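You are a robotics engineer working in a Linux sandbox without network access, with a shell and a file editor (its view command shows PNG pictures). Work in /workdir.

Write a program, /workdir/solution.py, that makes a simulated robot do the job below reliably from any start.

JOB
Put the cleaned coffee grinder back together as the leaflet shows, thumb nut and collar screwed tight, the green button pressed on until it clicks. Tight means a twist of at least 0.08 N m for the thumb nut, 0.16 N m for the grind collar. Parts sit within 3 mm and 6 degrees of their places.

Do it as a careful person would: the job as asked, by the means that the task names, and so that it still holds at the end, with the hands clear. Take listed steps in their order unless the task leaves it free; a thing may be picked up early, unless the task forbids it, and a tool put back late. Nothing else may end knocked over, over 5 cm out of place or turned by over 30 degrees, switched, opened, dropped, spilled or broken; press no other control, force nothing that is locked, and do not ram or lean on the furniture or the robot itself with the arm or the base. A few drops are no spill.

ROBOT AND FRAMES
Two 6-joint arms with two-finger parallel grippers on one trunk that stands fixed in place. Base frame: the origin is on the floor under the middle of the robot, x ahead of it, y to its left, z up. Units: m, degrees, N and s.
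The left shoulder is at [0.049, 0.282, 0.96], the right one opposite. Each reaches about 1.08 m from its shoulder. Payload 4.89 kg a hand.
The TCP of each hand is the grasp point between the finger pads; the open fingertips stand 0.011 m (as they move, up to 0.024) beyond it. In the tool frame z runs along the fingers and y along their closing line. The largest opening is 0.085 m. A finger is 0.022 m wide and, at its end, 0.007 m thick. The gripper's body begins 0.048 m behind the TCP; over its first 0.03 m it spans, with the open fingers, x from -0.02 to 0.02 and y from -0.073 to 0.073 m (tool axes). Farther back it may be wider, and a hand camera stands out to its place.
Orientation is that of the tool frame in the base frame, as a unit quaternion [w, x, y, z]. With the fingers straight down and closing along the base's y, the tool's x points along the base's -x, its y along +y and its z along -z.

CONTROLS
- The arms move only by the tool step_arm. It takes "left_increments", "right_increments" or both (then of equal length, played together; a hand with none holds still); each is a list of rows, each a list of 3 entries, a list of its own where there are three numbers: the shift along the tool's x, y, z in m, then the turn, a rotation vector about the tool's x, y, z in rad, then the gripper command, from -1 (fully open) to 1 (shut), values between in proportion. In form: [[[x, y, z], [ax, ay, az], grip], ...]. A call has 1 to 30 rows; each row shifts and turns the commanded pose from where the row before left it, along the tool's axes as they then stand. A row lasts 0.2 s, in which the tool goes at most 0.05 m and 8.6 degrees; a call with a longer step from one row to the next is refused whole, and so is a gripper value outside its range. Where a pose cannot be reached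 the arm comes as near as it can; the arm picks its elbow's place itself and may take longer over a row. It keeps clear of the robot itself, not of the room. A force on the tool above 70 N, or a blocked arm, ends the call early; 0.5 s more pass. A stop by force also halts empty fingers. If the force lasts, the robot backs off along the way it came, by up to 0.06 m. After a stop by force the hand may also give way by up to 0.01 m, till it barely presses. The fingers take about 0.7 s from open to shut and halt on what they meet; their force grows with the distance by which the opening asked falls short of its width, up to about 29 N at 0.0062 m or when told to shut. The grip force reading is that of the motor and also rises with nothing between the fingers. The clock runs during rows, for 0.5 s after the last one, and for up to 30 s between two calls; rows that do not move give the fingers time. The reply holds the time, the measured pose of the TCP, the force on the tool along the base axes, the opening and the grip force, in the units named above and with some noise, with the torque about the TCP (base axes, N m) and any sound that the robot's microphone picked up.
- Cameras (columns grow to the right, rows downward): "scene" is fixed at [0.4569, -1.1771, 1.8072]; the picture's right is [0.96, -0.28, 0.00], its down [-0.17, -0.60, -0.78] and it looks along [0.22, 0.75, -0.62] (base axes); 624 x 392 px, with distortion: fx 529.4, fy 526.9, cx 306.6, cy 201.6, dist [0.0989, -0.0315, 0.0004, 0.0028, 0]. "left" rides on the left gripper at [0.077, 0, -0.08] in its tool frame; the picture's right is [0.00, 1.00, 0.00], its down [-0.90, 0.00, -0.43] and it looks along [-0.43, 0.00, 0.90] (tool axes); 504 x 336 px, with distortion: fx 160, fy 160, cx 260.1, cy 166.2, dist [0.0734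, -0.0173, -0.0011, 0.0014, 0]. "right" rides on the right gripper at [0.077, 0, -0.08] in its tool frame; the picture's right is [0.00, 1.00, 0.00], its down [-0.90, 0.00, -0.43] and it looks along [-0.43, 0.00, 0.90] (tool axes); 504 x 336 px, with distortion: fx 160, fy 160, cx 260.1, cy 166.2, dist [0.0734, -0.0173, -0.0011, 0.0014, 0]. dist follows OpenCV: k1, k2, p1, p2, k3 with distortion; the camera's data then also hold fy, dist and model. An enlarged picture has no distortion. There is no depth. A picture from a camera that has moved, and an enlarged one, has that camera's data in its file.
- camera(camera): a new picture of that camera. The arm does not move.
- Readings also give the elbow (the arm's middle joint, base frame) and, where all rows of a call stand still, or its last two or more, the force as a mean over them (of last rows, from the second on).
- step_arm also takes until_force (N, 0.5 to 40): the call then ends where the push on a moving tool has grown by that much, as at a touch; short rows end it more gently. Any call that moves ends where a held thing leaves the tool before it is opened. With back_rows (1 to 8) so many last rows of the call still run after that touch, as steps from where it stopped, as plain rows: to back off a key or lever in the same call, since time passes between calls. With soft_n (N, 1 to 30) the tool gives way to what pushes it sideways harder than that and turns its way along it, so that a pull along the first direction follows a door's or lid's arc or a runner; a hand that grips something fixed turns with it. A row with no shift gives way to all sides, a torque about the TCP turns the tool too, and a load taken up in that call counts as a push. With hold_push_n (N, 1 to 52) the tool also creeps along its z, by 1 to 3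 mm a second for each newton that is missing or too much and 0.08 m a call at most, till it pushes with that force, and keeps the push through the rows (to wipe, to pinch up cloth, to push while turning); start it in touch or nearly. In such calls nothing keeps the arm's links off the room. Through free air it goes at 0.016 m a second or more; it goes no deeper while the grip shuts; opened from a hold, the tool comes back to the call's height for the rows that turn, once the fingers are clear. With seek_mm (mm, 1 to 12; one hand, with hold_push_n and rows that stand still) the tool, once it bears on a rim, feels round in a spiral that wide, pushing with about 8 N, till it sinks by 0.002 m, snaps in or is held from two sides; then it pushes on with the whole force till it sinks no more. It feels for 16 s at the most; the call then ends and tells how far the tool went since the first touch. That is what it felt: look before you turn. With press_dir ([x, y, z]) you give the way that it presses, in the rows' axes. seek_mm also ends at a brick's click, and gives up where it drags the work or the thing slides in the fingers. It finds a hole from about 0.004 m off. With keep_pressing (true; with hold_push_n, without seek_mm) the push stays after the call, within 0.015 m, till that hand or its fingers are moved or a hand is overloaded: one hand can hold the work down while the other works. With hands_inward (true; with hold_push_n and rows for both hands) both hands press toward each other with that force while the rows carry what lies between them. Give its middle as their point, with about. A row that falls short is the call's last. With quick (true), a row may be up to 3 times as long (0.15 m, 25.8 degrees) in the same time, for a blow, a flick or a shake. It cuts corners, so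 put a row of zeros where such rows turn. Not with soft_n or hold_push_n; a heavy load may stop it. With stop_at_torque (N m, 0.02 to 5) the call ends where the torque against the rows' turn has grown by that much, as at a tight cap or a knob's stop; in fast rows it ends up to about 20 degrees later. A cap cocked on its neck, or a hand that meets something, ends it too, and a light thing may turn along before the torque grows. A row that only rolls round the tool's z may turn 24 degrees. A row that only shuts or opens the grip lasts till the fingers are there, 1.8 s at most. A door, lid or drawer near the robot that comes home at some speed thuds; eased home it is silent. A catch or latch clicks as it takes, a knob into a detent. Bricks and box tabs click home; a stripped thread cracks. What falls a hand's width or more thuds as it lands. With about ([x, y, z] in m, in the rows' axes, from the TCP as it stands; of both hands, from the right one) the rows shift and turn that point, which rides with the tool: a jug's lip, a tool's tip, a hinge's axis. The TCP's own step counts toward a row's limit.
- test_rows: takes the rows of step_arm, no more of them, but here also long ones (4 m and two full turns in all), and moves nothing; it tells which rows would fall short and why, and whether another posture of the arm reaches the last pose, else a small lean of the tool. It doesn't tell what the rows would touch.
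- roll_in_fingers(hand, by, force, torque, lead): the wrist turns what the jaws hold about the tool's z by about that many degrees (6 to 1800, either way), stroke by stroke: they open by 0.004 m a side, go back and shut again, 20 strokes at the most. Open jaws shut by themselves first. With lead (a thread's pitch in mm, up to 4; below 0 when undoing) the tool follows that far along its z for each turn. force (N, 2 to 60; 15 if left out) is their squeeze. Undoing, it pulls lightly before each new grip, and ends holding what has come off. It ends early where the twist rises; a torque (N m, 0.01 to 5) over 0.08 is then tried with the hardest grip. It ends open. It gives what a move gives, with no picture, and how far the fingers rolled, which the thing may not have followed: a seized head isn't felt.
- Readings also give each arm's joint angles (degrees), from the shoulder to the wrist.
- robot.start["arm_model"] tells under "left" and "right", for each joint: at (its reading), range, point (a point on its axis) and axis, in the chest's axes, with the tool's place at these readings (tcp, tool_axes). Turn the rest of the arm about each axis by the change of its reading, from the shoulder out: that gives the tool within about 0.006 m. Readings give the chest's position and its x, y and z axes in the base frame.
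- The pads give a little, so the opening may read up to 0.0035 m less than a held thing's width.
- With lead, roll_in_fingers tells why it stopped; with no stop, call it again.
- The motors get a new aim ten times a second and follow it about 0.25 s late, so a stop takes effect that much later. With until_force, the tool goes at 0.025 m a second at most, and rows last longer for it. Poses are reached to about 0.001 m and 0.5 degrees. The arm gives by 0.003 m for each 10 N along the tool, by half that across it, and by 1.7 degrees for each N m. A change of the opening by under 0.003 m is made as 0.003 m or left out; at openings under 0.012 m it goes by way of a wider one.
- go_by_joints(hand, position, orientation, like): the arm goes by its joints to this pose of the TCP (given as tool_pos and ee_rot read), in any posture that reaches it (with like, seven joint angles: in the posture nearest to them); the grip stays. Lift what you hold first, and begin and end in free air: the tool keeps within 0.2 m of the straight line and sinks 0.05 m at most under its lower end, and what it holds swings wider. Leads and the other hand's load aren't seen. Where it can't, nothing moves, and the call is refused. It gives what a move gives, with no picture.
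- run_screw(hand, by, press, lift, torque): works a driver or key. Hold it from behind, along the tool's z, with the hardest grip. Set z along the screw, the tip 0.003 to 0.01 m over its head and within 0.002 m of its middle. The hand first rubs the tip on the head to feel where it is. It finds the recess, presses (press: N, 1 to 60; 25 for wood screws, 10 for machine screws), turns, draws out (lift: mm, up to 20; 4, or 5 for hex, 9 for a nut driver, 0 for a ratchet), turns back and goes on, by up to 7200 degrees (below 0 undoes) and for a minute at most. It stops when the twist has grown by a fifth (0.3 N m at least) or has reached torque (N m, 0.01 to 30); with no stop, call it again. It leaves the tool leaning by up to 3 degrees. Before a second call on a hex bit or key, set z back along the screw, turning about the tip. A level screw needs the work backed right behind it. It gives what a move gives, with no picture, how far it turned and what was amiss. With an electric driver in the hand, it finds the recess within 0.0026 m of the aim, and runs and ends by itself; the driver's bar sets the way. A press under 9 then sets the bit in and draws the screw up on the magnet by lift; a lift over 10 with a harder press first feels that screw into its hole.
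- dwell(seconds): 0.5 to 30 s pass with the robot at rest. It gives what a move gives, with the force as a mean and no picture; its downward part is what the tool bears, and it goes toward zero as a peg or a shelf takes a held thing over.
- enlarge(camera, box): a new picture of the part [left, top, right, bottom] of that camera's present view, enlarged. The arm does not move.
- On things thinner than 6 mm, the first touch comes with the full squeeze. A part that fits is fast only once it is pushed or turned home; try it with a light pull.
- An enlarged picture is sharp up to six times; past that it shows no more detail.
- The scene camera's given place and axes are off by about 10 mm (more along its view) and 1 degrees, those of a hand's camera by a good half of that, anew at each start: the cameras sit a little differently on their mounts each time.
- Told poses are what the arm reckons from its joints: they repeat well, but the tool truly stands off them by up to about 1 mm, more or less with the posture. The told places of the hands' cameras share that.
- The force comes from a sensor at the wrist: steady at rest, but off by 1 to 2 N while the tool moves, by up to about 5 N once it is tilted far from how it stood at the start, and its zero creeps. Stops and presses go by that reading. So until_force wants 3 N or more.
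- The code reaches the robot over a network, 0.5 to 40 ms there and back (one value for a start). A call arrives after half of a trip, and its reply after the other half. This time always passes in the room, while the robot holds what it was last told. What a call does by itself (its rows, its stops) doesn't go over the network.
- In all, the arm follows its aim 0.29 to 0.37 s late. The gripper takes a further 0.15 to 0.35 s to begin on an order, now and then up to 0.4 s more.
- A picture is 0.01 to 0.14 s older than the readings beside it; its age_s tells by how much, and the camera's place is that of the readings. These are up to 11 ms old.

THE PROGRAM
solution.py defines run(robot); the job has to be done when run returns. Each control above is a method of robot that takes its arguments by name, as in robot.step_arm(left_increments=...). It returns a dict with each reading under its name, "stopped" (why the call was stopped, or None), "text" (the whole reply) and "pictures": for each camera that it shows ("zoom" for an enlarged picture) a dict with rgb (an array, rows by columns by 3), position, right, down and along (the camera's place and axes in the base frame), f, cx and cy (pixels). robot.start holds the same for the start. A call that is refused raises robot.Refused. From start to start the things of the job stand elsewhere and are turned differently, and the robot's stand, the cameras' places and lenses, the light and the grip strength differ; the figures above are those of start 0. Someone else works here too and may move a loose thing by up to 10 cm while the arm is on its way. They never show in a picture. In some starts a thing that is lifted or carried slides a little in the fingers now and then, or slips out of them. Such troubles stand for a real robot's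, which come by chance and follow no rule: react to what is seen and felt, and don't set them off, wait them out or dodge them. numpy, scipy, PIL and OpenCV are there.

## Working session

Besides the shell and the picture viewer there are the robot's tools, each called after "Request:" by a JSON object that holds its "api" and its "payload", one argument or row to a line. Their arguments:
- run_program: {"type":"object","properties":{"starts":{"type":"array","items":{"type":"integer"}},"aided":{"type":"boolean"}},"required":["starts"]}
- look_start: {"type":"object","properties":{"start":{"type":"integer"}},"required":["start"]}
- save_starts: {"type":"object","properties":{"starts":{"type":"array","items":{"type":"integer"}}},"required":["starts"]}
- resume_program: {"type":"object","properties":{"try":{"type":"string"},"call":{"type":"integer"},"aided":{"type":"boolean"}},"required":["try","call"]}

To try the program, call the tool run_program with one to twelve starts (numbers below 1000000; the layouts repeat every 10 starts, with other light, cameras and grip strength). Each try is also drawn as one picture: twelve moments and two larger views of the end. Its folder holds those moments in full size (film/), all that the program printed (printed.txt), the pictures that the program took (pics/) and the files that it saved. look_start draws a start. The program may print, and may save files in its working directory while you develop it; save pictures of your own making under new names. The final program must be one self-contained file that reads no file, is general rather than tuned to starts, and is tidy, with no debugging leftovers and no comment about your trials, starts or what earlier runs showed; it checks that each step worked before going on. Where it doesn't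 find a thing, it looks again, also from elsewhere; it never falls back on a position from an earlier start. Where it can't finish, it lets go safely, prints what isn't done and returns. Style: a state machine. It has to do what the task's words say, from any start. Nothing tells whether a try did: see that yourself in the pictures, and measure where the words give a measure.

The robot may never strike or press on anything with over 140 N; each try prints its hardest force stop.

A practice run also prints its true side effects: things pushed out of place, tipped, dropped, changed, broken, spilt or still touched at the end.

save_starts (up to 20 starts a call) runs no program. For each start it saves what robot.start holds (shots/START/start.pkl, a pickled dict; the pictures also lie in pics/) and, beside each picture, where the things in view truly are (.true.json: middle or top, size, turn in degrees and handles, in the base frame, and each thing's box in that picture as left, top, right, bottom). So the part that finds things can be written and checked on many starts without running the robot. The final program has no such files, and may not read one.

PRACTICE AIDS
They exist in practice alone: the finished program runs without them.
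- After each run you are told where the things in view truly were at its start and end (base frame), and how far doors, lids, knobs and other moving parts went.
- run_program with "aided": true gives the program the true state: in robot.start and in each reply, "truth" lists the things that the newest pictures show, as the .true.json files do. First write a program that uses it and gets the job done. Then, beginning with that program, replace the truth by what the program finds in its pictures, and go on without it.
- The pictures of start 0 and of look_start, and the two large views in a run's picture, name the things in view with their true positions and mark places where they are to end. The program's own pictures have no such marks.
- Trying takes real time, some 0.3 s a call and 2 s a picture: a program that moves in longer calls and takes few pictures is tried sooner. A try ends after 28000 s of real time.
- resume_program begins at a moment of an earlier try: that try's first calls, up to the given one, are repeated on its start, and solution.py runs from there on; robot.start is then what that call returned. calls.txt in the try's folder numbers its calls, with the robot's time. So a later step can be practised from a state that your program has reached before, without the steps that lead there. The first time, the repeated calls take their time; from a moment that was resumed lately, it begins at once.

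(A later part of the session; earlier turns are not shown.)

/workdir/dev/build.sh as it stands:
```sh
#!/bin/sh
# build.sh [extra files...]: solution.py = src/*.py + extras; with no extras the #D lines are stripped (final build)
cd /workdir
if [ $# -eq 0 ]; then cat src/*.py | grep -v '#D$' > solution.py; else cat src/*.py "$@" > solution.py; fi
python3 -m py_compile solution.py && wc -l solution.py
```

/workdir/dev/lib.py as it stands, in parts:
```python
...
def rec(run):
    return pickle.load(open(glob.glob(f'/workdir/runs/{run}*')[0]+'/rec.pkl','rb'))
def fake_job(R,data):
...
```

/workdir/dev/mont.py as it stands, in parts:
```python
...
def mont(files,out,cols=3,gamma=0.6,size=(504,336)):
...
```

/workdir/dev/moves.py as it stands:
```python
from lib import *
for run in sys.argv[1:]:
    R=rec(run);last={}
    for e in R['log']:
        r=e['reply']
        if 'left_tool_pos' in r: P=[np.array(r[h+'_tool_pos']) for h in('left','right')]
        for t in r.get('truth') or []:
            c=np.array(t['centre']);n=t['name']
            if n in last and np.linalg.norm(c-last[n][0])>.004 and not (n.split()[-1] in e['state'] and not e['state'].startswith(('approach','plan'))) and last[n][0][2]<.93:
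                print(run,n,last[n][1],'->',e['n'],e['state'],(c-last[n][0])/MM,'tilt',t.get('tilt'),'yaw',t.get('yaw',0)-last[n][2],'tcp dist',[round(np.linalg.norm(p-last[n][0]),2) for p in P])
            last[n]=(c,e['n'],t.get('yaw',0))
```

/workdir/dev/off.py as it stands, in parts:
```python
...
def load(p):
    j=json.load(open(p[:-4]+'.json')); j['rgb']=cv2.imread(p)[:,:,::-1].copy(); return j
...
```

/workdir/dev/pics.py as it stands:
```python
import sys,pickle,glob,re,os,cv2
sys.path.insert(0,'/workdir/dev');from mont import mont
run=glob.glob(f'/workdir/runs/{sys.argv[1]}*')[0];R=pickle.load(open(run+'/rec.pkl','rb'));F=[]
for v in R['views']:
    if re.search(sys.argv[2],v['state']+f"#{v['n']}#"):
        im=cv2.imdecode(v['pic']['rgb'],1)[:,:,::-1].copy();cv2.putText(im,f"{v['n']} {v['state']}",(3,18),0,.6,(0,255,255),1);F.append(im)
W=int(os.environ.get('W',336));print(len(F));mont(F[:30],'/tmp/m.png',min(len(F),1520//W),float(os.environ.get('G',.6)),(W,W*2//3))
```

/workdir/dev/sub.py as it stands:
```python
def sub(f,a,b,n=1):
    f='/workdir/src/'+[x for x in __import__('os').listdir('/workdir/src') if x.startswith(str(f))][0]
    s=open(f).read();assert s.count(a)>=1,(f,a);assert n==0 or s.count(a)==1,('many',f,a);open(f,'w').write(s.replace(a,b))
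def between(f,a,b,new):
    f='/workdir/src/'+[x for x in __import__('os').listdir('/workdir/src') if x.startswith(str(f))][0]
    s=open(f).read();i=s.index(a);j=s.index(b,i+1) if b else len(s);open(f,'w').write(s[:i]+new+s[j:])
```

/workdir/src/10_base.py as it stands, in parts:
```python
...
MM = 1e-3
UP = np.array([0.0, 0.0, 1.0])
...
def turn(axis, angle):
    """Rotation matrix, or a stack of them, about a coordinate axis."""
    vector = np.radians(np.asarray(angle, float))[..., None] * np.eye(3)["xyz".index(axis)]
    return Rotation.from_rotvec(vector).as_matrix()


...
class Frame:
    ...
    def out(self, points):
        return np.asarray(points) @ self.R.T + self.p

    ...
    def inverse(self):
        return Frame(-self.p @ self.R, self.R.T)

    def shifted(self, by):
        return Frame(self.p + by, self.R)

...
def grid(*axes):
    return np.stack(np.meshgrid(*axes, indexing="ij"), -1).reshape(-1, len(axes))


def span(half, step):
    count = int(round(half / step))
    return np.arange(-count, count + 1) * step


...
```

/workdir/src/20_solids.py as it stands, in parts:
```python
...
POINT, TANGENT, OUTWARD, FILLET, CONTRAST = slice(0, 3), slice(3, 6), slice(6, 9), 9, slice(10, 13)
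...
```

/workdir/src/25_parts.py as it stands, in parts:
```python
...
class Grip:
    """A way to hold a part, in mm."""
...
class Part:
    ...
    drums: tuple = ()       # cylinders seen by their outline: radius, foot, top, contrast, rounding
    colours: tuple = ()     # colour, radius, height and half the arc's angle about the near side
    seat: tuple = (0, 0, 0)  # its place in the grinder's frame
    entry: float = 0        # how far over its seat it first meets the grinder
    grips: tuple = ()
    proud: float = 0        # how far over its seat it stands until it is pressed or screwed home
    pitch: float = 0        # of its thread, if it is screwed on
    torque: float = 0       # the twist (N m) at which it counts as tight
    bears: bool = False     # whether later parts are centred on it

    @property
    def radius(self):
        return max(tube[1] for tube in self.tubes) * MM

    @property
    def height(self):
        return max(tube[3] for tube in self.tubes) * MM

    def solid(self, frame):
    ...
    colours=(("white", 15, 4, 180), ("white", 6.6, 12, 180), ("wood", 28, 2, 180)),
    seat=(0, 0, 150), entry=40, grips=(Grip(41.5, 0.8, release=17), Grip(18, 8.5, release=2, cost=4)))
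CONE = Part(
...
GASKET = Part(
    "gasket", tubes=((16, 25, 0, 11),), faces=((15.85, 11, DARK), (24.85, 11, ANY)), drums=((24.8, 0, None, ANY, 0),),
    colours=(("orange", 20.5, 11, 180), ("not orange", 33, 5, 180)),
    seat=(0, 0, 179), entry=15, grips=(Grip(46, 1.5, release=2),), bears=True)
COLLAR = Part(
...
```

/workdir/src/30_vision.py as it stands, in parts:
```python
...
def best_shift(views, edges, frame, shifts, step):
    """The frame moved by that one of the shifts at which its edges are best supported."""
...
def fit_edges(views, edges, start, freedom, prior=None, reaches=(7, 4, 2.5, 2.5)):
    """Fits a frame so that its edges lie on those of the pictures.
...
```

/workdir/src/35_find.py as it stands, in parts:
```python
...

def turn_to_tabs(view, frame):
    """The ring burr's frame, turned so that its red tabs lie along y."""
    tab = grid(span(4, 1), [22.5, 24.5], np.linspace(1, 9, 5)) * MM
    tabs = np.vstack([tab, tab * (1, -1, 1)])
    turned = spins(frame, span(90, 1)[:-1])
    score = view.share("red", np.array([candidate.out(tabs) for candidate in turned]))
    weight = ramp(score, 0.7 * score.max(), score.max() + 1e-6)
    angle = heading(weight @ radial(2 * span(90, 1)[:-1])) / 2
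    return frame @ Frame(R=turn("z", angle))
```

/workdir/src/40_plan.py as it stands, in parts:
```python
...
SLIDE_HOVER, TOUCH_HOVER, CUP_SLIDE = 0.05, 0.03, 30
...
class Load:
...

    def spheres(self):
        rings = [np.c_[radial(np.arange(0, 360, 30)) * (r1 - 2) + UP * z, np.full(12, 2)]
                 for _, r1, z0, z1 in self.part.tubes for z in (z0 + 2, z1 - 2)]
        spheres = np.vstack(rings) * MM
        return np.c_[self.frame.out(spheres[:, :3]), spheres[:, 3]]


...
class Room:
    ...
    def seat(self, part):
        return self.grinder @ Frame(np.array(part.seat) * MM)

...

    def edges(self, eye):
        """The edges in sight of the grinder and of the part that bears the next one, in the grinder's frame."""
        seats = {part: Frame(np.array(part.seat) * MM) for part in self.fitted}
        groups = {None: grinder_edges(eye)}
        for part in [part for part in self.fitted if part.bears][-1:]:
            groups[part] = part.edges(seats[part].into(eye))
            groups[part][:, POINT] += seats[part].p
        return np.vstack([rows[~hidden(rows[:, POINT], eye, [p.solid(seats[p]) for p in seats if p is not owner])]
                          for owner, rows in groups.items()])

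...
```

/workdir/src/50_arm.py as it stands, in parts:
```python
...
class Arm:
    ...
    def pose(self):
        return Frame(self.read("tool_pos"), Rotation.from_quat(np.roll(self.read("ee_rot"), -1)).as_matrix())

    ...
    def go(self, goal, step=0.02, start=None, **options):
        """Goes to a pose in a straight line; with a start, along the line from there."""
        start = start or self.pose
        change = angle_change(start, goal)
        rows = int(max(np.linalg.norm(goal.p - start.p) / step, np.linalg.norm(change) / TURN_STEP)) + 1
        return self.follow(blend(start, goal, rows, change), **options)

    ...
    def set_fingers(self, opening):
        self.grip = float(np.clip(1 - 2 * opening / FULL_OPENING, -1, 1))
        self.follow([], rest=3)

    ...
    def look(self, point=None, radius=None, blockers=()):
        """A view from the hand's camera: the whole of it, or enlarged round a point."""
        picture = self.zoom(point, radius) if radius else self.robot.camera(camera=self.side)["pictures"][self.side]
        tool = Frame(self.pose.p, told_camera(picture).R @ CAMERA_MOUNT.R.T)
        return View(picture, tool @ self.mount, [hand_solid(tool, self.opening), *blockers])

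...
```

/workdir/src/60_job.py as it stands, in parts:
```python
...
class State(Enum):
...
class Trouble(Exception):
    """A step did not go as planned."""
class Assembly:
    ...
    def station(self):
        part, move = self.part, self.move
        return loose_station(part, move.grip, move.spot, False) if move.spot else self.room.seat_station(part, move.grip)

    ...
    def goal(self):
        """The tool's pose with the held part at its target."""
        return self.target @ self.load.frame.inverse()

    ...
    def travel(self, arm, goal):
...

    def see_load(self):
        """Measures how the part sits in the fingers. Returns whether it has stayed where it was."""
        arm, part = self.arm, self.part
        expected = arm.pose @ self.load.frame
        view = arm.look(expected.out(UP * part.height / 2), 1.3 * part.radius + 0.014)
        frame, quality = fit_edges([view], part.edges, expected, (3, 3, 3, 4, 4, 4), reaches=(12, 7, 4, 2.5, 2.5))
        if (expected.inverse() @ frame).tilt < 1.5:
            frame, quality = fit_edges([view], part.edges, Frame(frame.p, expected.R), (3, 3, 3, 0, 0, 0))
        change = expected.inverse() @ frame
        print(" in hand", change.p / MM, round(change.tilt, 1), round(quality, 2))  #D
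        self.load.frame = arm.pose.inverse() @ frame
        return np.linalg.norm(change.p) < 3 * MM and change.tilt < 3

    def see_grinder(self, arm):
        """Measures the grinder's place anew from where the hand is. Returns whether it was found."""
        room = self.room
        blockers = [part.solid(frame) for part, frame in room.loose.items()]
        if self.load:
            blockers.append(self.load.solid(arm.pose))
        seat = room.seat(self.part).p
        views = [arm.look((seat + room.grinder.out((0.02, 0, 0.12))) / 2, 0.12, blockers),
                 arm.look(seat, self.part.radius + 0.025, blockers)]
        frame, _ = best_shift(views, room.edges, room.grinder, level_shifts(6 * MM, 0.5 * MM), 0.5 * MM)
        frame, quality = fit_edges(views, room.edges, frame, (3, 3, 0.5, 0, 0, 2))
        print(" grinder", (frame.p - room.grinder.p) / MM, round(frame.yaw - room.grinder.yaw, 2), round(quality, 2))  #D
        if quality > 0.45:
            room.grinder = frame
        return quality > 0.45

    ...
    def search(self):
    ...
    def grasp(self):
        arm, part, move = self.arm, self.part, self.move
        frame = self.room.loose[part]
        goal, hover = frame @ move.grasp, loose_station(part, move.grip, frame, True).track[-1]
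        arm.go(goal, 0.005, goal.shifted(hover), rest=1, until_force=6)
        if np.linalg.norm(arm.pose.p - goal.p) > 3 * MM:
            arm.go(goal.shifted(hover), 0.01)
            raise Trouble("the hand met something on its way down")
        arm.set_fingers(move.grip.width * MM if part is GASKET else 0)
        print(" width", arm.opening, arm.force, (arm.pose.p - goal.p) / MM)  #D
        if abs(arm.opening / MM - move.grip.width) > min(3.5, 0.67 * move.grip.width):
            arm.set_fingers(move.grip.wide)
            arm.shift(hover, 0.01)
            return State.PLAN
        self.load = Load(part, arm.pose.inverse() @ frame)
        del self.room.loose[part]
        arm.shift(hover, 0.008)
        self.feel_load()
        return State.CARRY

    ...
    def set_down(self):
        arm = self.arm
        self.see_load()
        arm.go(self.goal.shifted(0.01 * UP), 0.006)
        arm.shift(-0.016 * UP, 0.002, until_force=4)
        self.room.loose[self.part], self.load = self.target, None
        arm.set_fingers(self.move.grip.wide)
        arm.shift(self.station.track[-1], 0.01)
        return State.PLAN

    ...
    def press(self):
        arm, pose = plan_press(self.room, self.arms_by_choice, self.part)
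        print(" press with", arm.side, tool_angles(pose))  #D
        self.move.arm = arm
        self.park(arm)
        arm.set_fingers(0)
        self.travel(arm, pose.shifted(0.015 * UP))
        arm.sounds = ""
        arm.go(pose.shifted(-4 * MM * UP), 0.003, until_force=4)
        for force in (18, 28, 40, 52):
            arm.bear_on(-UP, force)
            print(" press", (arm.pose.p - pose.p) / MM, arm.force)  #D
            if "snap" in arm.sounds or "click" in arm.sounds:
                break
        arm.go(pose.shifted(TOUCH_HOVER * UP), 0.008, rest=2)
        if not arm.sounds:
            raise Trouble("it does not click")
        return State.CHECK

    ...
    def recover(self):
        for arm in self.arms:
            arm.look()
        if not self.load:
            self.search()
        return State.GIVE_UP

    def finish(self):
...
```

```bash
cd /workdir/dev
cat > /tmp/e.py <<'EOF'
import sys;sys.path.insert(0,'/workdir/dev')
from sub import *
sub(25,'grips=(Grip(46, 1.5, release=2),), bears=True)','grips=(Grip(40, 1.5, release=7.5),), bears=True, soft=True)')
sub(25,'Grip(41.5, 0.8, release=17)','Grip(39.5, 0.3, release=17)')
sub(25,'''    bears: bool = False     # whether later parts are centred on it
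''','''    bears: bool = False     # whether later parts are centred on it
    soft: bool = False      # whether it gives in the fingers, so that they close only to the grip's width
''')
sub(40,'''    def spheres(self):
        rings''','''    def edges(self, eye):
        rows, across = self.part.edges(eye), self.frame.R[1]
        if self.part.soft:
            squash = 1 - (self.part.grips[0].width + 1) * MM / (2 * self.part.radius)
            rows[:, POINT] -= np.outer(rows[:, POINT] @ across * squash, across)
        return rows

    def spheres(self):
        rings''')
sub(60,'if part is GASKET else 0','if part.soft else 0')
between(60,'    def see_load(self','    def see_grinder(','''    def see_load(self):
        """Measures how the part sits in the fingers. Returns whether it has stayed where it was."""
        arm, part = self.arm, self.part
        expected = arm.pose @ self.load.frame
        view = arm.look(expected.out(UP * part.height / 2), 1.3 * part.radius + 0.016)
        frame, quality = find_in_fingers(view, self.load.edges, expected, arm.pose)
        change = expected.inverse() @ frame
        print(" in hand", (frame.p - expected.p) @ arm.pose.R / MM, round(change.tilt, 1), round(quality, 2))  #D
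        if quality < 0.42:
            raise Trouble("it is not seen in the fingers")
        self.load.frame = arm.pose.inverse() @ frame
        return np.linalg.norm(change.p) < 3 * MM and change.tilt < 3

''')
sub(35,'def turn_to_tabs','''def find_in_fingers(view, edges, expected, tool):
    """The frame of a held part, which may have slid or swung between the pads, and the quality of the fit."""
    frame, quality = fit_edges([view], edges, expected, (3, 3, 3, 4, 4, 4), reaches=(12, 7, 4, 2.5, 2.5))
    if quality < 0.8:
        pads, shifts = tool @ Frame(0.012 * UP), grid(span(0.012, MM), [0], span(0.014, MM)) @ tool.R.T
        swung = [pads @ Frame(R=R) @ pads.inverse() @ expected for R in turn("y", span(30, 6))]
        for start, _ in sorted((best_shift([view], edges, start, shifts, MM) for start in swung), key=lambda s: -s[1])[:2]:
            other = fit_edges([view], edges, start, (3, 3, 3, 4, 4, 4))
            frame, quality = other if other[1] > quality + 0.08 else (frame, quality)
    if (expected.inverse() @ frame).tilt < 1.5:
        return fit_edges([view], edges, Frame(frame.p, expected.R), (3, 3, 3, 0, 0, 0))
    return frame, quality


def turn_to_tabs''')
sub(60,'''        self.see_load()
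        self.travel(self.arm, self.goal.shifted(self.station.track[-1]))
''','''        if not self.see_load():
            return State.CARRY
        self.travel(self.arm, self.goal.shifted(self.station.track[-1]))
''')
sub(60,'''        arm.go(pose.shifted(TOUCH_HOVER * UP), 0.008, rest=2)
''','''        arm.go(pose.shifted(TOUCH_HOVER * UP), 0.008)
        arm.set_fingers(self.move.grip.slack)
''')
sub(60,'''        if not self.load:
            self.search()
''','''        if not self.load:
            self.visits[State.SEARCH, self.part] = 1
            self.search()
''')
EOF
python3 /tmp/e.py; cd ..; dev/build.sh dev/rec.py;  W=500 python3 dev/pics.py 016 'check:g(reen|round)'
```

```text
1703 solution.py
2
```

View /tmp/m.png

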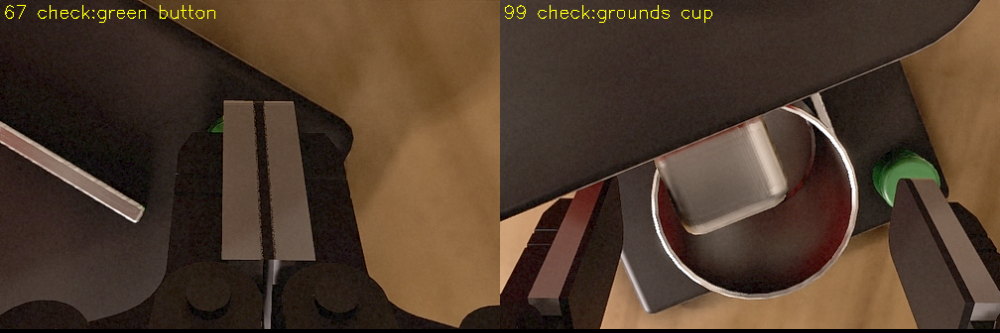

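Request:
{"api": "run_program", "payload": {
  "starts": [20,21,22,23,24,25,26,27,28,29],
  "aided": true
}}

```text
start 20: the program ran to its end; ended at 323 s after 146 calls; force stops 0; side effects: none; picture: runs/019_start20/film.png
truly, at the start (base frame, m): grinder body middle [0.762, -0.008, 0.917], turned 81.0 degrees; paddle wheel middle [0.906, 0.119, 0.828], turned 94.0 degrees; cone burr middle [0.662, 0.183, 0.831], turned -159.0 degrees; ring burr middle [0.879, 0.443, 0.835], turned 49.0 degrees; gasket middle [0.847, 0.344, 0.827], turned -137.0 degrees; bean hopper middle [0.751, -0.294, 0.864], turned 88.0 degrees; finger guard middle [0.908, 0.214, 0.849], turned 73.0 degrees; hopper lid middle [0.81, -0.542, 0.836], turned -64.0 degrees; grounds cup middle [0.968, 0.05, 0.857], turned -6.0 degrees; thumb nut middle [0.837, -0.399, 0.829], turned 148.0 degrees; grind collar middle [0.7, 0.387, 0.847], turned -159.0 degrees; start button middle [0.758, 0.159, 0.829], turned 58.0 degrees
truly, at the end (base frame, m): grinder body middle [0.762, -0.008, 0.917], turned 81.0 degrees; paddle wheel middle [0.906, 0.119, 0.828], turned 94.0 degrees; cone burr middle [0.662, 0.183, 0.831], turned -159.0 degrees; ring burr middle [0.879, 0.443, 0.835], turned 49.0 degrees; gasket middle [0.847, 0.344, 0.827], turned -137.0 degrees; bean hopper middle [0.751, -0.294, 0.864], turned 88.0 degrees; finger guard middle [0.908, 0.214, 0.849], turned 73.0 degrees; hopper lid middle [0.81, -0.542, 0.836], turned -64.0 degrees; grounds cup middle [0.968, 0.05, 0.857], turned -6.0 degrees; thumb nut middle [0.837, -0.399, 0.829], turned 148.0 degrees; grind collar middle [0.7, 0.387, 0.847], turned -159.0 degrees; start button middle [0.851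, 0.031, 0.844], turned 57.0 degrees
truly, parts that move: top plan drawer slides from 0 (shut) to 306 (open) mm: 0 at the start, 0 to 0 on the way, 0 at the end; top workshop drawer slides from 0 (shut) to 306 (open) mm: 0 at the start, 0 to 0 on the way, 0 at the end; third plan drawer slides from 0 (shut) to 306 (open) mm: 0 at the start, 0 to 0 on the way, 0 at the end; third workshop drawer slides from 0 (shut) to 306 (open) mm: 0 at the start, 0 to 0 on the way, 0 at the end
last give_up:grounds cup calls 146 time 322.4 cpu 151

start 21: the program ran to its end; ended at 176 s after 116 calls; force stops 0; side effects: none; picture: runs/019_start21/film.png
truly, at the start (base frame, m): grinder body middle [0.789, -0.058, 0.917], turned -92.0 degrees; paddle wheel middle [0.82, 0.122, 0.828], turned -105.0 degrees; cone burr middle [0.684, 0.214, 0.831], turned 55.0 degrees; ring burr middle [0.743, 0.421, 0.835], turned 85.0 degrees; gasket middle [0.901, 0.197, 0.827], turned -33.0 degrees; bean hopper middle [0.732, -0.256, 0.864], turned 176.0 degrees; finger guard middle [0.996, 0.195, 0.849], turned 63.0 degrees; hopper lid middle [0.705, -0.476, 0.836], turned 166.0 degrees; grounds cup middle [0.964, 0.103, 0.857], turned -73.0 degrees; thumb nut middle [0.765, -0.368, 0.829], turned 34.0 degrees; grind collar middle [0.77, 0.287, 0.847], turned -44.0 degrees; start button middle [0.863, 0.321, 0.829], turned -4.0 degrees
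truly, at the end (base frame, m): grinder body middle [0.726, 0.035, 0.917], turned -56.0 degrees; paddle wheel middle [0.759, 0.057, 0.978], turned -100.0 degrees; cone burr middle [0.684, 0.214, 0.831], turned 55.0 degrees; ring burr middle [0.743, 0.421, 0.835], turned 85.0 degrees; gasket middle [0.901, 0.197, 0.827], turned -33.0 degrees; bean hopper middle [0.732, -0.256, 0.864], turned 176.0 degrees; finger guard middle [0.996, 0.195, 0.849], turned 63.0 degrees; hopper lid middle [0.705, -0.476, 0.836], turned 166.0 degrees; grounds cup middle [0.646, -0.01, 0.871], turned -32.0 degrees; thumb nut middle [0.765, -0.368, 0.829], turned 34.0 degrees; grind collar middle [0.77, 0.287, 0.847], turned -44.0 degrees; start button middle [0.688, -0.053, 0.844], turned 36.0 degrees; leaflet middle [0.9, -0.411, 0.955], turned -94.0 degrees
truly, parts that move: top workshop drawer slides from 0 (shut) to 306 (open) mm: 0 at the start, 0 to 0 on the way, 0 at the end; third workshop drawer slides from 0 (shut) to 306 (open) mm: 0 at the start, 0 to 0 on the way, 0 at the end; top plan drawer slides from 0 (shut) to 306 (open) mm: 0 at the start, 0 to 0 on the way, 0 at the end; top guest drawer slides from 0 (shut) to 306 (open) mm: 0 at the start, 0 to 0 on the way, 0 at the end; third plan drawer slides from 0 (shut) to 306 (open) mm: 0 at the start, 0 to 0 on the way, 0 at the end
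last give_up:paddle wheel calls 116 time 176.1 cpu 38

start 22: the program ran to its end; ended at 559 s after 287 calls; force stops 0; side effects: none; picture: runs/019_start22/film.png
truly, at the start (base frame, m): grinder body middle [0.82, -0.048, 0.917], turned -95.0 degrees; paddle wheel middle [0.73, 0.1, 0.828], turned 35.0 degrees; cone burr middle [0.805, 0.068, 0.831], turned -111.0 degrees; ring burr middle [0.876, 0.087, 0.835], turned -9.0 degrees; gasket middle [0.994, 0.011, 0.827], turned -77.0 degrees; bean hopper middle [0.711, -0.205, 0.864], turned -74.0 degrees; finger guard middle [0.746, 0.324, 0.849], turned -161.0 degrees; hopper lid middle [0.642, -0.528, 0.836], turned 164.0 degrees; grounds cup middle [1.001, 0.223, 0.857], turned -166.0 degrees; thumb nut middle [0.753, -0.358, 0.829], turned 104.0 degrees; grind collar middle [0.825, 0.235, 0.847], turned 112.0 degrees; start button middle [0.901, 0.177, 0.829], turned 84.0 degrees
truly, at the end (base frame, m): grinder body middle [0.82, -0.048, 0.917], turned -95.0 degrees; paddle wheel middle [0.86, -0.052, 0.978], turned 42.0 degrees; cone burr middle [0.86, -0.052, 0.993], turned -108.0 degrees; ring burr middle [0.86, -0.051, 0.993], turned 85.0 degrees; gasket middle [0.994, 0.011, 0.827], turned -77.0 degrees; bean hopper middle [0.711, -0.205, 0.864], turned -74.0 degrees; finger guard middle [0.746, 0.324, 0.849], turned -161.0 degrees; hopper lid middle [0.642, -0.528, 0.836], turned 164.0 degrees; grounds cup middle [0.763, -0.044, 0.871], turned -171.0 degrees; thumb nut middle [0.86, -0.052, 1.009], turned 108.0 degrees; grind collar middle [0.825, 0.235, 0.847], turned 112.0 degrees; start button middle [0.735, -0.093, 0.844], turned -33.0 degrees; leaflet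 middle [0.888, -0.402, 0.955], turned -100.0 degrees
truly, parts that move: top workshop drawer slides from 0 (shut) to 306 (open) mm: 0 at the start, 0 to 0 on the way, 0 at the end; top plan drawer slides from 0 (shut) to 306 (open) mm: 0 at the start, 0 to 0 on the way, 0 at the end; third workshop drawer slides from 0 (shut) to 306 (open) mm: 0 at the start, 0 to 0 on the way, 0 at the end; third plan drawer slides from 0 (shut) to 306 (open) mm: 0 at the start, 0 to 0 on the way, 0 at the end; top guest drawer slides from 0 (shut) to 306 (open) mm: 0 at the start, 0 to 0 on the way, 0 at the end; third guest drawer slides from 0 (shut) to 306 (open) mm: 0 at the start, 0 to 0 on the way, 0 at the end
last give_up:gasket calls 287 time 558.6 cpu 38

start 23: the program ran to its end; ended at 706 s after 339 calls; force stops 0; side effects: none; picture: runs/019_start23/film.png
truly, at the start (base frame, m): grinder body middle [0.736, -0.102, 0.917], turned -98.0 degrees; paddle wheel middle [0.943, -0.124, 0.828], turned -55.0 degrees; cone burr middle [0.801, 0.029, 0.831], turned -63.0 degrees; ring burr middle [0.92, 0.197, 0.835], turned 102.0 degrees; gasket middle [0.77, 0.264, 0.827], turned -87.0 degrees; bean hopper middle [0.674, -0.278, 0.864], turned -85.0 degrees; finger guard middle [0.936, 0.083, 0.849], turned 27.0 degrees; hopper lid middle [0.62, -0.617, 0.836], turned 76.0 degrees; grounds cup middle [0.905, 0.333, 0.857], turned -126.0 degrees; thumb nut middle [0.626, -0.383, 0.829], turned 29.0 degrees; grind collar middle [0.652, 0.098, 0.847], turned -73.0 degrees; start button middle [0.727, 0.167, 0.829], turned 28.0 degrees
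truly, at the end (base frame, m): grinder body middle [0.736, -0.103, 0.917], turned -98.0 degrees; paddle wheel middle [0.776, -0.108, 0.978], turned -57.0 degrees; cone burr middle [0.776, -0.108, 0.993], turned -65.0 degrees; ring burr middle [0.776, -0.108, 0.993], turned 83.0 degrees; gasket middle [0.776, -0.108, 1.006], turned -87.0 degrees; bean hopper middle [0.775, -0.108, 1.054], turned -70.0 degrees; finger guard middle [0.776, -0.108, 1.046], turned 27.0 degrees; hopper lid middle [0.776, -0.108, 1.104], turned 120.0 degrees; grounds cup middle [0.691, -0.097, 0.871], turned -140.0 degrees; grind collar middle [0.775, -0.108, 0.997], turned -73.0 degrees; start button middle [0.649, -0.143, 0.844], turned 25.0 degrees
truly, parts that move: top workshop drawer slides from 0 (shut) to 306 (open) mm: 0 at the start, 0 to 0 on the way, 0 at the end; top plan drawer slides from 0 (shut) to 306 (open) mm: 0 at the start, 0 to 0 on the way, 0 at the end; third workshop drawer slides from 0 (shut) to 306 (open) mm: 0 at the start, 0 to 0 on the way, 0 at the end; third plan drawer slides from 0 (shut) to 306 (open) mm: 0 at the start, 0 to 0 on the way, 0 at the end; top guest drawer slides from 0 (shut) to 306 (open) mm: 0 at the start, 0 to 0 on the way, 0 at the end; third guest drawer slides from 0 (shut) to 306 (open) mm: 0 at the start, 0 to 0 on the way, 0 at the end; top spare drawer slides from 0 (shut) to 306 (open) mm: 0 at the start, 0 to 0 on the way, 0 at the end
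last finish:hopper lid calls 339 time 706.1 cpu 34

start 24: the program ran to its end; ended at 728 s after 358 calls; force stops 0; side effects: none; picture: runs/019_start24/film.png
truly, at the start (base frame, m): grinder body middle [0.793, 0.203, 0.917], turned -82.0 degrees; paddle wheel middle [0.98, 0.251, 0.828], turned 77.0 degrees; cone burr middle [0.732, 0.579, 0.831], turned -163.0 degrees; ring burr middle [0.598, 0.583, 0.835], turned -4.0 degrees; gasket middle [0.637, 0.33, 0.827], turned -74.0 degrees; bean hopper middle [0.736, 0.014, 0.864], turned -65.0 degrees; finger guard middle [0.733, 0.345, 0.849], turned 144.0 degrees; hopper lid middle [0.77, -0.127, 0.836], turned -72.0 degrees; grounds cup middle [0.683, 0.436, 0.857], turned -57.0 degrees; thumb nut middle [0.861, -0.207, 0.829], turned -106.0 degrees; grind collar middle [0.848, 0.365, 0.847], turned 49.0 degrees; start button middle [0.776, 0.495, 0.829], turned 120.0 degrees
truly, at the end (base frame, m): grinder body middle [0.793, 0.203, 0.917], turned -82.0 degrees; paddle wheel middle [0.833, 0.208, 0.978], turned 78.0 degrees; cone burr middle [0.833, 0.208, 0.993], turned -164.0 degrees; ring burr middle [0.832, 0.208, 0.993], turned -81.0 degrees; gasket middle [0.832, 0.208, 1.006], turned -75.0 degrees; bean hopper middle [0.833, 0.208, 1.054], turned -63.0 degrees; finger guard middle [0.833, 0.208, 1.046], turned 145.0 degrees; hopper lid middle [0.832, 0.209, 1.104], turned -65.0 degrees; grounds cup middle [0.748, 0.195, 0.871], turned -71.0 degrees; thumb nut middle [0.833, 0.208, 1.009], turned -106.0 degrees; grind collar middle [0.833, 0.208, 0.997], turned 50.0 degrees; start button middle [0.72, 0.14, 0.844], turned 120.0 degrees
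truly, parts that move: top workshop drawer slides from 0 (shut) to 306 (open) mm: 0 at the start, 0 to 0 on the way, 0 at the end; top plan drawer slides from 0 (shut) to 306 (open) mm: 0 at the start, 0 to 0 on the way, 0 at the end; third workshop drawer slides from 0 (shut) to 306 (open) mm: 0 at the start, 0 to 0 on the way, 0 at the end; third plan drawer slides from 0 (shut) to 306 (open) mm: 0 at the start, 0 to 0 on the way, 0 at the end; top guest drawer slides from 0 (shut) to 306 (open) mm: 0 at the start, 0 to 0 on the way, 0 at the end; third guest drawer slides from 0 (shut) to 306 (open) mm: 0 at the start, 0 to 0 on the way, 0 at the end; top spare drawer slides from 0 (shut) to 306 (open) mm: 0 at the start, 0 to 0 on the way, 0 at the end
last finish:hopper lid calls 358 time 727.9 cpu 33

start 25: the program ran to its end; ended at 316 s after 188 calls; force stops 0; side effects: none; picture: runs/019_start25/film.png
truly, at the start (base frame, m): grinder body middle [0.795, -0.243, 0.917], turned 82.0 degrees; paddle wheel middle [0.843, 0.034, 0.828], turned 123.0 degrees; cone burr middle [0.806, 0.219, 0.831], turned 40.0 degrees; ring burr middle [0.823, -0.085, 0.835], turned 165.0 degrees; gasket middle [1.014, -0.002, 0.827], turned -164.0 degrees; bean hopper middle [0.677, -0.461, 0.864], turned 69.0 degrees; finger guard middle [0.727, 0.148, 0.849], turned 75.0 degrees; hopper lid middle [0.627, -0.636, 0.836], turned 177.0 degrees; grounds cup middle [0.907, -0.099, 0.857], turned 96.0 degrees; thumb nut middle [0.662, -0.198, 0.829], turned -79.0 degrees; grind collar middle [0.984, 0.194, 0.847], turned -129.0 degrees; start button middle [0.846, -0.033, 0.829], turned -164.0 degrees
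truly, at the end (base frame, m): grinder body middle [0.795, -0.243, 0.917], turned 82.0 degrees; paddle wheel middle [0.755, -0.238, 0.978], turned 120.0 degrees; cone burr middle [0.756, -0.238, 0.993], turned 43.0 degrees; ring burr middle [0.823, -0.085, 0.835], turned 165.0 degrees; gasket middle [1.014, -0.002, 0.827], turned -164.0 degrees; bean hopper middle [0.677, -0.461, 0.864], turned 69.0 degrees; finger guard middle [0.727, 0.148, 0.849], turned 75.0 degrees; hopper lid middle [0.627, -0.636, 0.836], turned 177.0 degrees; grounds cup middle [0.841, -0.248, 0.871], turned -122.0 degrees; thumb nut middle [0.662, -0.198, 0.829], turned -79.0 degrees; grind collar middle [0.984, 0.194, 0.847], turned -129.0 degrees; start button middle [0.883, -0.202, 0.844], turned -119.0 degrees; leaflet middle [0.848, -0.613, 0.955], turned -104.0 degrees
truly, parts that move: top plan drawer slides from 0 (shut) to 306 (open) mm: 0 at the start, 0 to 0 on the way, 0 at the end; top workshop drawer slides from 0 (shut) to 306 (open) mm: 0 at the start, 0 to 0 on the way, 0 at the end; third plan drawer slides from 0 (shut) to 306 (open) mm: 0 at the start, 0 to 0 on the way, 0 at the end; third workshop drawer slides from 0 (shut) to 306 (open) mm: 0 at the start, 0 to 0 on the way, 0 at the end
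last give_up:thumb nut calls 188 time 316.2 cpu 79

start 26: the program ran to its end; ended at 176 s after 101 calls; force stops 0; side effects: none; picture: runs/019_start26/film.png
truly, at the start (base frame, m): grinder body middle [0.797, 0.066, 0.917], turned -66.0 degrees; paddle wheel middle [0.969, 0.019, 0.828], turned 29.0 degrees; cone burr middle [0.967, 0.297, 0.831], turned 85.0 degrees; ring burr middle [0.741, 0.369, 0.835], turned 162.0 degrees; gasket middle [0.827, 0.416, 0.827], turned 29.0 degrees; bean hopper middle [0.735, -0.186, 0.864], turned -103.0 degrees; finger guard middle [0.916, 0.439, 0.849], turned -167.0 degrees; hopper lid middle [0.772, -0.511, 0.836], turned -72.0 degrees; grounds cup middle [0.849, 0.29, 0.857], turned 43.0 degrees; thumb nut middle [0.67, -0.088, 0.829], turned -66.0 degrees; grind collar middle [0.968, 0.15, 0.847], turned 94.0 degrees; start button middle [0.647, 0.012, 0.829], turned -134.0 degrees
truly, at the end (base frame, m): grinder body middle [0.782, 0.077, 0.917], turned -64.0 degrees; paddle wheel middle [0.969, 0.019, 0.828], turned 29.0 degrees; cone burr middle [0.967, 0.297, 0.831], turned 85.0 degrees; ring burr middle [0.741, 0.369, 0.835], turned 162.0 degrees; gasket middle [0.827, 0.416, 0.827], turned 29.0 degrees; bean hopper middle [0.735, -0.186, 0.864], turned -103.0 degrees; finger guard middle [0.916, 0.439, 0.849], turned -167.0 degrees; hopper lid middle [0.772, -0.511, 0.836], turned -72.0 degrees; grounds cup middle [0.742, 0.056, 0.871], turned 39.0 degrees; thumb nut middle [0.67, -0.088, 0.829], turned -66.0 degrees; grind collar middle [0.968, 0.15, 0.847], turned 94.0 degrees; start button middle [0.733, -0.006, 0.844], turned -137.0 degrees; leaflet middle [0.955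, -0.283, 0.955], turned -83.0 degrees
truly, parts that move: top plan drawer slides from 0 (shut) to 306 (open) mm: 0 at the start, 0 to 0 on the way, 0 at the end; third plan drawer slides from 0 (shut) to 306 (open) mm: 0 at the start, 0 to 0 on the way, 0 at the end; top guest drawer slides from 0 (shut) to 306 (open) mm: 0 at the start, 0 to 0 on the way, 0 at the end; top workshop drawer slides from 0 (shut) to 306 (open) mm: 0 at the start, 0 to 0 on the way, 0 at the end; third workshop drawer slides from 0 (shut) to 306 (open) mm: 0 at the start, 0 to 0 on the way, 0 at the end
last give_up:paddle wheel calls 101 time 176.2 cpu 60

start 27: the program ran to its end; ended at 557 s after 288 calls; force stops 0; side effects: grinder collar is still touched; picture: runs/019_start27/film.png
truly, at the start (base frame, m): grinder body middle [0.818, -0.096, 0.917], turned -81.0 degrees; paddle wheel middle [0.744, 0.236, 0.828], turned -22.0 degrees; cone burr middle [0.714, 0.014, 0.831], turned 72.0 degrees; ring burr middle [0.78, 0.114, 0.835], turned -18.0 degrees; gasket middle [1.005, 0.001, 0.827], turned 114.0 degrees; bean hopper middle [0.758, -0.268, 0.864], turned -18.0 degrees; finger guard middle [0.902, 0.344, 0.849], turned -34.0 degrees; hopper lid middle [0.836, -0.596, 0.836], turned -16.0 degrees; grounds cup middle [0.959, 0.13, 0.857], turned 103.0 degrees; thumb nut middle [0.819, -0.395, 0.829], turned -174.0 degrees; grind collar middle [0.749, 0.347, 0.847], turned -131.0 degrees; start button middle [0.719, 0.167, 0.829], turned 24.0 degrees
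truly, at the end (base frame, m): grinder body middle [0.818, -0.096, 0.917], turned -81.0 degrees; paddle wheel middle [0.858, -0.09, 0.978], turned -18.0 degrees; cone burr middle [0.857, -0.09, 0.993], turned 55.0 degrees; ring burr middle [0.858, -0.09, 0.993], turned -80.0 degrees; gasket middle [0.86, -0.088, 1.009], turned 113.0 degrees; bean hopper middle [0.758, -0.268, 0.864], turned -18.0 degrees; finger guard middle [0.902, 0.344, 0.849], turned -34.0 degrees; hopper lid middle [0.836, -0.596, 0.836], turned -16.0 degrees; grounds cup middle [0.773, -0.104, 0.871], turned 158.0 degrees; thumb nut middle [0.857, -0.09, 1.009], turned 170.0 degrees; grind collar middle [0.808, -0.04, 1.053], turned -129.0 degrees; start button middle [0.747, -0.161, 0.844], turned 20.0 degrees; top plan drawer middle [0.764, -0.065, 0.693], slid to 0.0 (shut 0.0, open 0.306)
truly, parts that move: top workshop drawer slides from 0 (shut) to 306 (open) mm: 0 at the start, 0 to 0 on the way, 0 at the end; top plan drawer slides from 0 (shut) to 306 (open) mm: 0 at the start, 0 to 0 on the way, 0 at the end; third workshop drawer slides from 0 (shut) to 306 (open) mm: 0 at the start, 0 to 0 on the way, 0 at the end; third plan drawer slides from 0 (shut) to 306 (open) mm: 0 at the start, 0 to 0 on the way, 0 at the end; top guest drawer slides from 0 (shut) to 306 (open) mm: 0 at the start, 0 to 0 on the way, 0 at the end; third guest drawer slides from 0 (shut) to 306 (open) mm: 0 at the start, 0 to 0 on the way, 0 at the end
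last give_up:grind collar calls 288 time 557.2 cpu 30

start 28: the program ran to its end; ended at 257 s after 135 calls; force stops 0; side effects: none; picture: runs/019_start28/film.png
truly, at the start (base frame, m): grinder body middle [0.809, 0.144, 0.917], turned 96.0 degrees; paddle wheel middle [0.74, 0.367, 0.828], turned 87.0 degrees; cone burr middle [0.718, 0.494, 0.831], turned -156.0 degrees; ring burr middle [0.859, 0.337, 0.835], turned 136.0 degrees; gasket middle [0.809, 0.595, 0.827], turned 151.0 degrees; bean hopper middle [0.765, -0.041, 0.864], turned -73.0 degrees; finger guard middle [0.756, 0.274, 0.849], turned -124.0 degrees; hopper lid middle [0.752, -0.259, 0.836], turned 72.0 degrees; grounds cup middle [1.018, 0.26, 0.857], turned 5.0 degrees; thumb nut middle [0.775, -0.144, 0.829], turned -30.0 degrees; grind collar middle [0.803, 0.48, 0.847], turned -19.0 degrees; start button middle [0.952, 0.391, 0.829], turned -126.0 degrees
truly, at the end (base frame, m): grinder body middle [0.809, 0.144, 0.917], turned 96.0 degrees; paddle wheel middle [0.74, 0.367, 0.828], turned 87.0 degrees; cone burr middle [0.718, 0.494, 0.831], turned -156.0 degrees; ring burr middle [0.859, 0.337, 0.835], turned 136.0 degrees; gasket middle [0.809, 0.595, 0.827], turned 151.0 degrees; bean hopper middle [0.765, -0.041, 0.864], turned -73.0 degrees; finger guard middle [0.756, 0.274, 0.849], turned -124.0 degrees; hopper lid middle [0.752, -0.259, 0.836], turned 72.0 degrees; grounds cup middle [1.018, 0.26, 0.857], turned 5.0 degrees; thumb nut middle [0.775, -0.144, 0.829], turned -30.0 degrees; grind collar middle [0.803, 0.48, 0.847], turned -19.0 degrees; start button middle [0.884, 0.204, 0.844], turned -165.0 degrees
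truly, parts that move: top workshop drawer slides from 0 (shut) to 306 (open) mm: 0 at the start, 0 to 0 on the way, 0 at the end; top plan drawer slides from 0 (shut) to 306 (open) mm: 0 at the start, 0 to 0 on the way, 0 at the end; third plan drawer slides from 0 (shut) to 306 (open) mm: 0 at the start, 0 to 0 on the way, 0 at the end; third workshop drawer slides from 0 (shut) to 306 (open) mm: 0 at the start, 0 to 0 on the way, 0 at the end
last give_up:grounds cup calls 135 time 256.4 cpu 109

start 29: the program ran to its end; ended at 267 s after 146 calls; force stops 0; side effects: none; picture: runs/019_start29/film.png
truly, at the start (base frame, m): grinder body middle [0.864, 0.03, 0.917], turned 59.0 degrees; paddle wheel middle [0.645, 0.296, 0.828], turned -55.0 degrees; cone burr middle [0.717, 0.486, 0.831], turned -46.0 degrees; ring burr middle [0.726, 0.236, 0.835], turned 75.0 degrees; gasket middle [0.851, 0.297, 0.827], turned 149.0 degrees; bean hopper middle [0.703, -0.193, 0.864], turned 165.0 degrees; finger guard middle [0.802, 0.373, 0.849], turned 90.0 degrees; hopper lid middle [0.698, -0.476, 0.836], turned -121.0 degrees; grounds cup middle [0.867, 0.196, 0.857], turned 35.0 degrees; thumb nut middle [0.683, -0.318, 0.829], turned -105.0 degrees; grind collar middle [0.956, 0.346, 0.847], turned 174.0 degrees; start button middle [0.661, 0.105, 0.829], turned 74.0 degrees
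truly, at the end (base frame, m): grinder body middle [0.813, 0.057, 0.917], turned 36.0 degrees; paddle wheel middle [0.789, 0.09, 0.978], turned -54.0 degrees; cone burr middle [0.717, 0.486, 0.831], turned -44.0 degrees; ring burr middle [0.726, 0.236, 0.835], turned 75.0 degrees; gasket middle [0.851, 0.297, 0.827], turned 149.0 degrees; bean hopper middle [0.703, -0.193, 0.864], turned 165.0 degrees; finger guard middle [0.886, 0.421, 0.849], turned 90.0 degrees; hopper lid middle [0.698, -0.476, 0.836], turned -121.0 degrees; grounds cup middle [0.839, 0.02, 0.871], turned 36.0 degrees; thumb nut middle [0.683, -0.318, 0.829], turned -105.0 degrees; grind collar middle [0.956, 0.346, 0.847], turned 174.0 degrees; start button middle [0.902, 0.022, 0.844], turned 73.0 degrees; leaflet middle [0.913, -0.313, 0.955], turned -90.0 degrees
truly, parts that move: top plan drawer slides from 0 (shut) to 306 (open) mm: 0 at the start, 0 to 0 on the way, 0 at the end; third plan drawer slides from 0 (shut) to 306 (open) mm: 0 at the start, 0 to 0 on the way, 0 at the end; top workshop drawer slides from 0 (shut) to 306 (open) mm: 0 at the start, 0 to 0 on the way, 0 at the end; top guest drawer slides from 0 (shut) to 306 (open) mm: 0 at the start, 0 to 0 on the way, 0 at the end; third workshop drawer slides from 0 (shut) to 306 (open) mm: 0 at the start, 0 to 0 on the way, 0 at the end
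last give_up:cone burr calls 146 time 266.6 cpu 68
```

```bash
cd /workdir; for s in 20 21 22 25 26 28 29; do echo "#### $s"; tail -n 13 runs/019_start$s/log.txt | cut -c1-190 | uniq; done; cd dev; python3 moves.py 019_start2{0..9} | cut -c1-170
```

```text
#### 20
[42] approach [47] search missing []
[60] plan ==== grounds cup right [-135.   40.    0.] 4 5.44 None
[60] approach [65] search missing []
[77] plan ==== grounds cup right [-157.5   40.     0. ] 4 4.71 None
[77] approach [82] search missing []
[95] plan ==== grounds cup right [-135.   40.    0.] 4 5.44 None
[95] approach [100] search missing []
[112] plan ==== grounds cup right [-135.   40.    0.] 4 5.49 None
[112] approach [117] search missing []
[129] plan ==== grounds cup right [-135.   40.    0.] 4 5.54 None
[129] approach [134] search missing []
[146] plan ==== grounds cup right [-157.5   40.     0. ] 4 4.73 None
[146] give_up GIVE UP
#### 21
[84] approach  seen [-1.26  0.05  0.  ] 0.93 0.0
[88] grasp  width 0.0407 [-0.16  0.06  0.09] [0.53 0.38 0.32]
[91] carry [92] align  grinder [-1.11 -1.11 -0.08] -0.48 0.86
 in hand [ 0.68 -0.25 -0.17] 0.0 0.86
[96] seat    [98] stop: row 14 (left hand): touch
 down [-0.19 -0.1  21.92] [-0.4  0.  -0.6]
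   [99] stop: row 5 (left hand): the held thing left the tool
 sought [ 0.99 -1.06 16.82] [ 0.31 -0.14  1.01]
SEAT (paddle wheel): it slipped out of the fingers
[99] recover [101] search    [102] stop: row 6 (left hand): the held thing left the tool
RECOVER (paddle wheel): stopped in row 6 (left hand): the held thing left the tool; the commanded pose is now the measured one
[102] recover [104] search missing ['paddle wheel']
[116] give_up GIVE UP
#### 22
[254] plan ==== ring burr left [89.2 30.   0. ] 42.5 1.32 None
[254] approach  seen [0.21 0.44 0.  ] 0.99 -1.3
[257] grasp  width 0.0423 [0.14 1.57 1.  ] [0.31 0.1  0.18]
[260] carry [262] align  grinder [ 0.02 -1.05 -0.08] -0.43 0.85
 in hand [-0.16 -0.28  0.19] 0.0 0.93
[266] seat    [268] stop: row 23 (left hand): touch
 down [-0.24 -0.53  0.63] [ 1.4 -1.8  1.8]
[268] release [270] check  sits [-1.01 -0.3   0.72] 1.5 0.87
    truth xy [-0.11 -0.5 ] z [158. 184.] tilt 0 yaw -180 body [0.82, -0.048] -95.0
[271] plan ==== gasket left [127.5  40.    0. ] 40 3.21 None
[271] approach APPROACH (gasket): there is no free way for the arm
[272] recover [274] search missing []
[287] give_up GIVE UP
#### 25
[93] plan ==== thumb nut right [  0. -20.   0.] 19 0.85 None
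[93] approach [97] search missing []
[109] plan ==== thumb nut right [  0. -20.   0.] 19 0.85 None
[109] approach [114] search missing ['thumb nut']
[126] plan [126] search missing []
[136] plan ==== thumb nut right [  0. -20.   0.] 19 0.85 None
[136] approach  way out [-12.8    7.83   0.  ]
[142] search missing []
[154] plan ==== thumb nut right [  0. -20.   0.] 19 0.85 None
[154] approach [159] search missing []
[171] plan ==== thumb nut right [  0. -20.   0.] 19 0.85 None
[171] approach [176] search missing ['thumb nut']
[188] plan [188] give_up GIVE UP
#### 26
[73] carry [74] align  grinder [0.21 0.82 0.14] 0.43 0.84
 in hand [-0.05 -0.29 -0.23] 0.0 0.74
[78] slide_in  low [29.42  0.03  2.44]
   [80] stop: row 25 (left hand): touch
 in [-2.24 -0.07  0.64]
   [82] stop: row 5 (left hand): touch
 down [ 0.39  0.65 -0.16]
[82] release [84] check  sits [-1.73  1.91  1.39] 2.0 0.66
    truth xy [85.16  1.34] z [14. 84.] tilt 0 yaw 103 body [0.782, 0.077] -64.0
[85] plan ==== paddle wheel right [ 15. -30.   0.] 39.5 3.16 None
[85] approach APPROACH (paddle wheel): there is no free way for the arm
[87] recover [89] search missing []
[101] give_up GIVE UP
#### 28
    truth xy [120.86  51.83] z [14. 29.] tilt 0 yaw 99 body [0.809, 0.144] 96.0
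[41] plan ==== grounds cup left [142.5  40.   -0. ] 4 4.83 None
[41] approach [45] search missing []
[57] plan ==== grounds cup left [172.5   0.    0. ] 55 2.11 None
[57] approach [62] search missing ['grounds cup']
[74] plan [74] search missing []
[84] plan ==== grounds cup left [150.  40.   0.] 4 4.84 None
[84] approach [89] search missing []
[101] plan ==== grounds cup left [142.5  40.   -0. ] 4 4.83 None
[101] approach [106] search missing []
[118] plan ==== grounds cup left [142.5  40.   -0. ] 4 4.83 None
[118] approach [123] search missing ['grounds cup']
[135] plan [135] give_up GIVE UP
#### 29
[112] grasp  width 0.0415 [0.03 0.53 0.29] [-0.25 -0.04  0.35]
[115] carry [116] align  grinder [ 0.58 -0.34 -0.03] 0.36 0.9
 in hand [ 0.27 -0.1  -0.12] 0.0 0.81
[120] seat  down [-0.   -0.19 16.73] [ 0.   0.1 -0.7]
[122] release [124] check  sits [-0.06 -0.82  0.96] 0.6 0.93
    truth xy [-0.8  -0.02] z [150. 162.] tilt 0 yaw -90 body [0.813, 0.057] 36.0
[125] plan ==== cone burr left [-52.5   0.    0. ] 26.5 0.02 None
[125] approach  seen [ 0.32 -0.53  0.  ] 0.96 0.0
[128] grasp  width 0.0267 [-0.81  0.16  0.04] [0.28 0.17 0.01]
   [131] stop: row 6 (left hand): the held thing left the tool
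GRASP (cone burr): it slipped out of the fingers
[131] recover [133] search missing []
[146] give_up GIVE UP
019_start21 grinder body 101 -> 102 search:paddle wheel [-62.  92.   0.] tilt 0 yaw 37.0 tcp dist [np.float64(0.25), np.float64(0.61)]
019_start21 grounds cup 101 -> 102 search:paddle wheel [-69.  46.   0.] tilt 0 yaw 45.0 tcp dist [np.float64(0.27), np.float64(0.6)]
019_start21 start button 101 -> 102 search:paddle wheel [-17.  52.   0.] tilt 0 yaw 38.0 tcp dist [np.float64(0.32), np.float64(0.58)]
019_start26 grinder body 24 -> 25 make_room: [-18.  17.   4.] tilt 4 yaw 2.0 tcp dist [np.float64(0.1), np.float64(0.71)]
019_start26 grinder body 25 -> 26 make_room: [ 3. -6. -4.] tilt 0 yaw 0.0 tcp dist [np.float64(0.09), np.float64(0.71)]
019_start29 grinder body 24 -> 25 make_room: [-52.  34.   8.] tilt 4 yaw -24.0 tcp dist [np.float64(0.67), np.float64(0.14)]
019_start29 grinder body 25 -> 26 make_room: [ 1. -7. -8.] tilt 0 yaw 1.0 tcp dist [np.float64(0.61), np.float64(0.08)]
019_start29 finger guard 126 -> 127 approach:cone burr [84. 48.  0.] tilt 0 yaw 0.0 tcp dist [np.float64(0.15), np.float64(0.99)]
```

```bash
cd /workdir; cat > dev/pp.py <<'EOF'
"""pp.py RUN:N ... -> /tmp/m.png of those views"""
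import sys,pickle,glob,os,cv2
sys.path.insert(0,'/workdir/dev');from mont import mont
F=[]
for a in sys.argv[1:]:
    run,ns=a.split(':');R=pickle.load(open(glob.glob(f'/workdir/runs/{run}')[0]+'/rec.pkl','rb'))
    for n in ns.split(','):
        v=min(R['views'],key=lambda v:abs(v['n']-int(n)));im=cv2.imdecode(v['pic']['rgb'],1)[:,:,::-1].copy();cv2.putText(im,f"{run[-3:]} {v['n']} {v['state']}",(3,18),0,.6,(0,255,255),1);F.append(im)
W=int(os.environ.get('W',336));mont(F,'/tmp/m.png',min(len(F),1520//W),float(os.environ.get('G',.6)),(W,W*2//3))
EOF
tail -n 16 runs/019_start27/log.txt | cut -c1-170; grep -n "approach \[" runs/019_start20/log.txt | head -2;  W=370 python3 dev/pp.py 019_start20:46,47 019_start28:44,45 019_start25:96,97 019_start27:274,279
```

```text
[256] plan ==== gasket left [142.5  40.   -0. ] 40 2.43 None
[256] approach  seen [0.67 0.09 0.  ] 0.97 0.0
[260] grasp  width 0.0393 [ 1.44  0.7  -0.09] [ 0.68  0.84 -0.06]
[263] carry [264] align  grinder [ 0.73 -0.3   1.07] -0.2 0.63
 in hand [ 0.84  0.94 -0.29] 16.0 0.67
[267] carry [268] align  grinder [-0.25 -0.1  -0.12] 0.14 0.63
 in hand [-0.23 -0.66  0.21] 0.0 0.57
[272] seat  down [-0.06  0.24  9.66] [ 1.  -0.9  2.7]
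[274] release [276] check  sits [-1.66 -1.26  3.47] 8.9 0.98
    truth xy [-2.73 -1.33] z [177. 197.] tilt 9 yaw -166 body [0.818, -0.096] -81.0
[277] plan ==== grind collar left [127.5  30.    0. ] 60 1.2 None
[277] approach  seen [-0.23  0.75  0.  ] 0.85 0.0
[280] grasp  width 0.0588 [ 1.33  0.25 -0.13] [0.   0.68 0.19]
[283] carry [284] align  grinder [2.98 1.8  1.23] 0.53 0.36
ALIGN (grind collar): the grinder is not where it was
[286] recover [288] give_up GIVE UP
19:[42] approach [47] search missing []
21:[60] approach [65] search missing []
```

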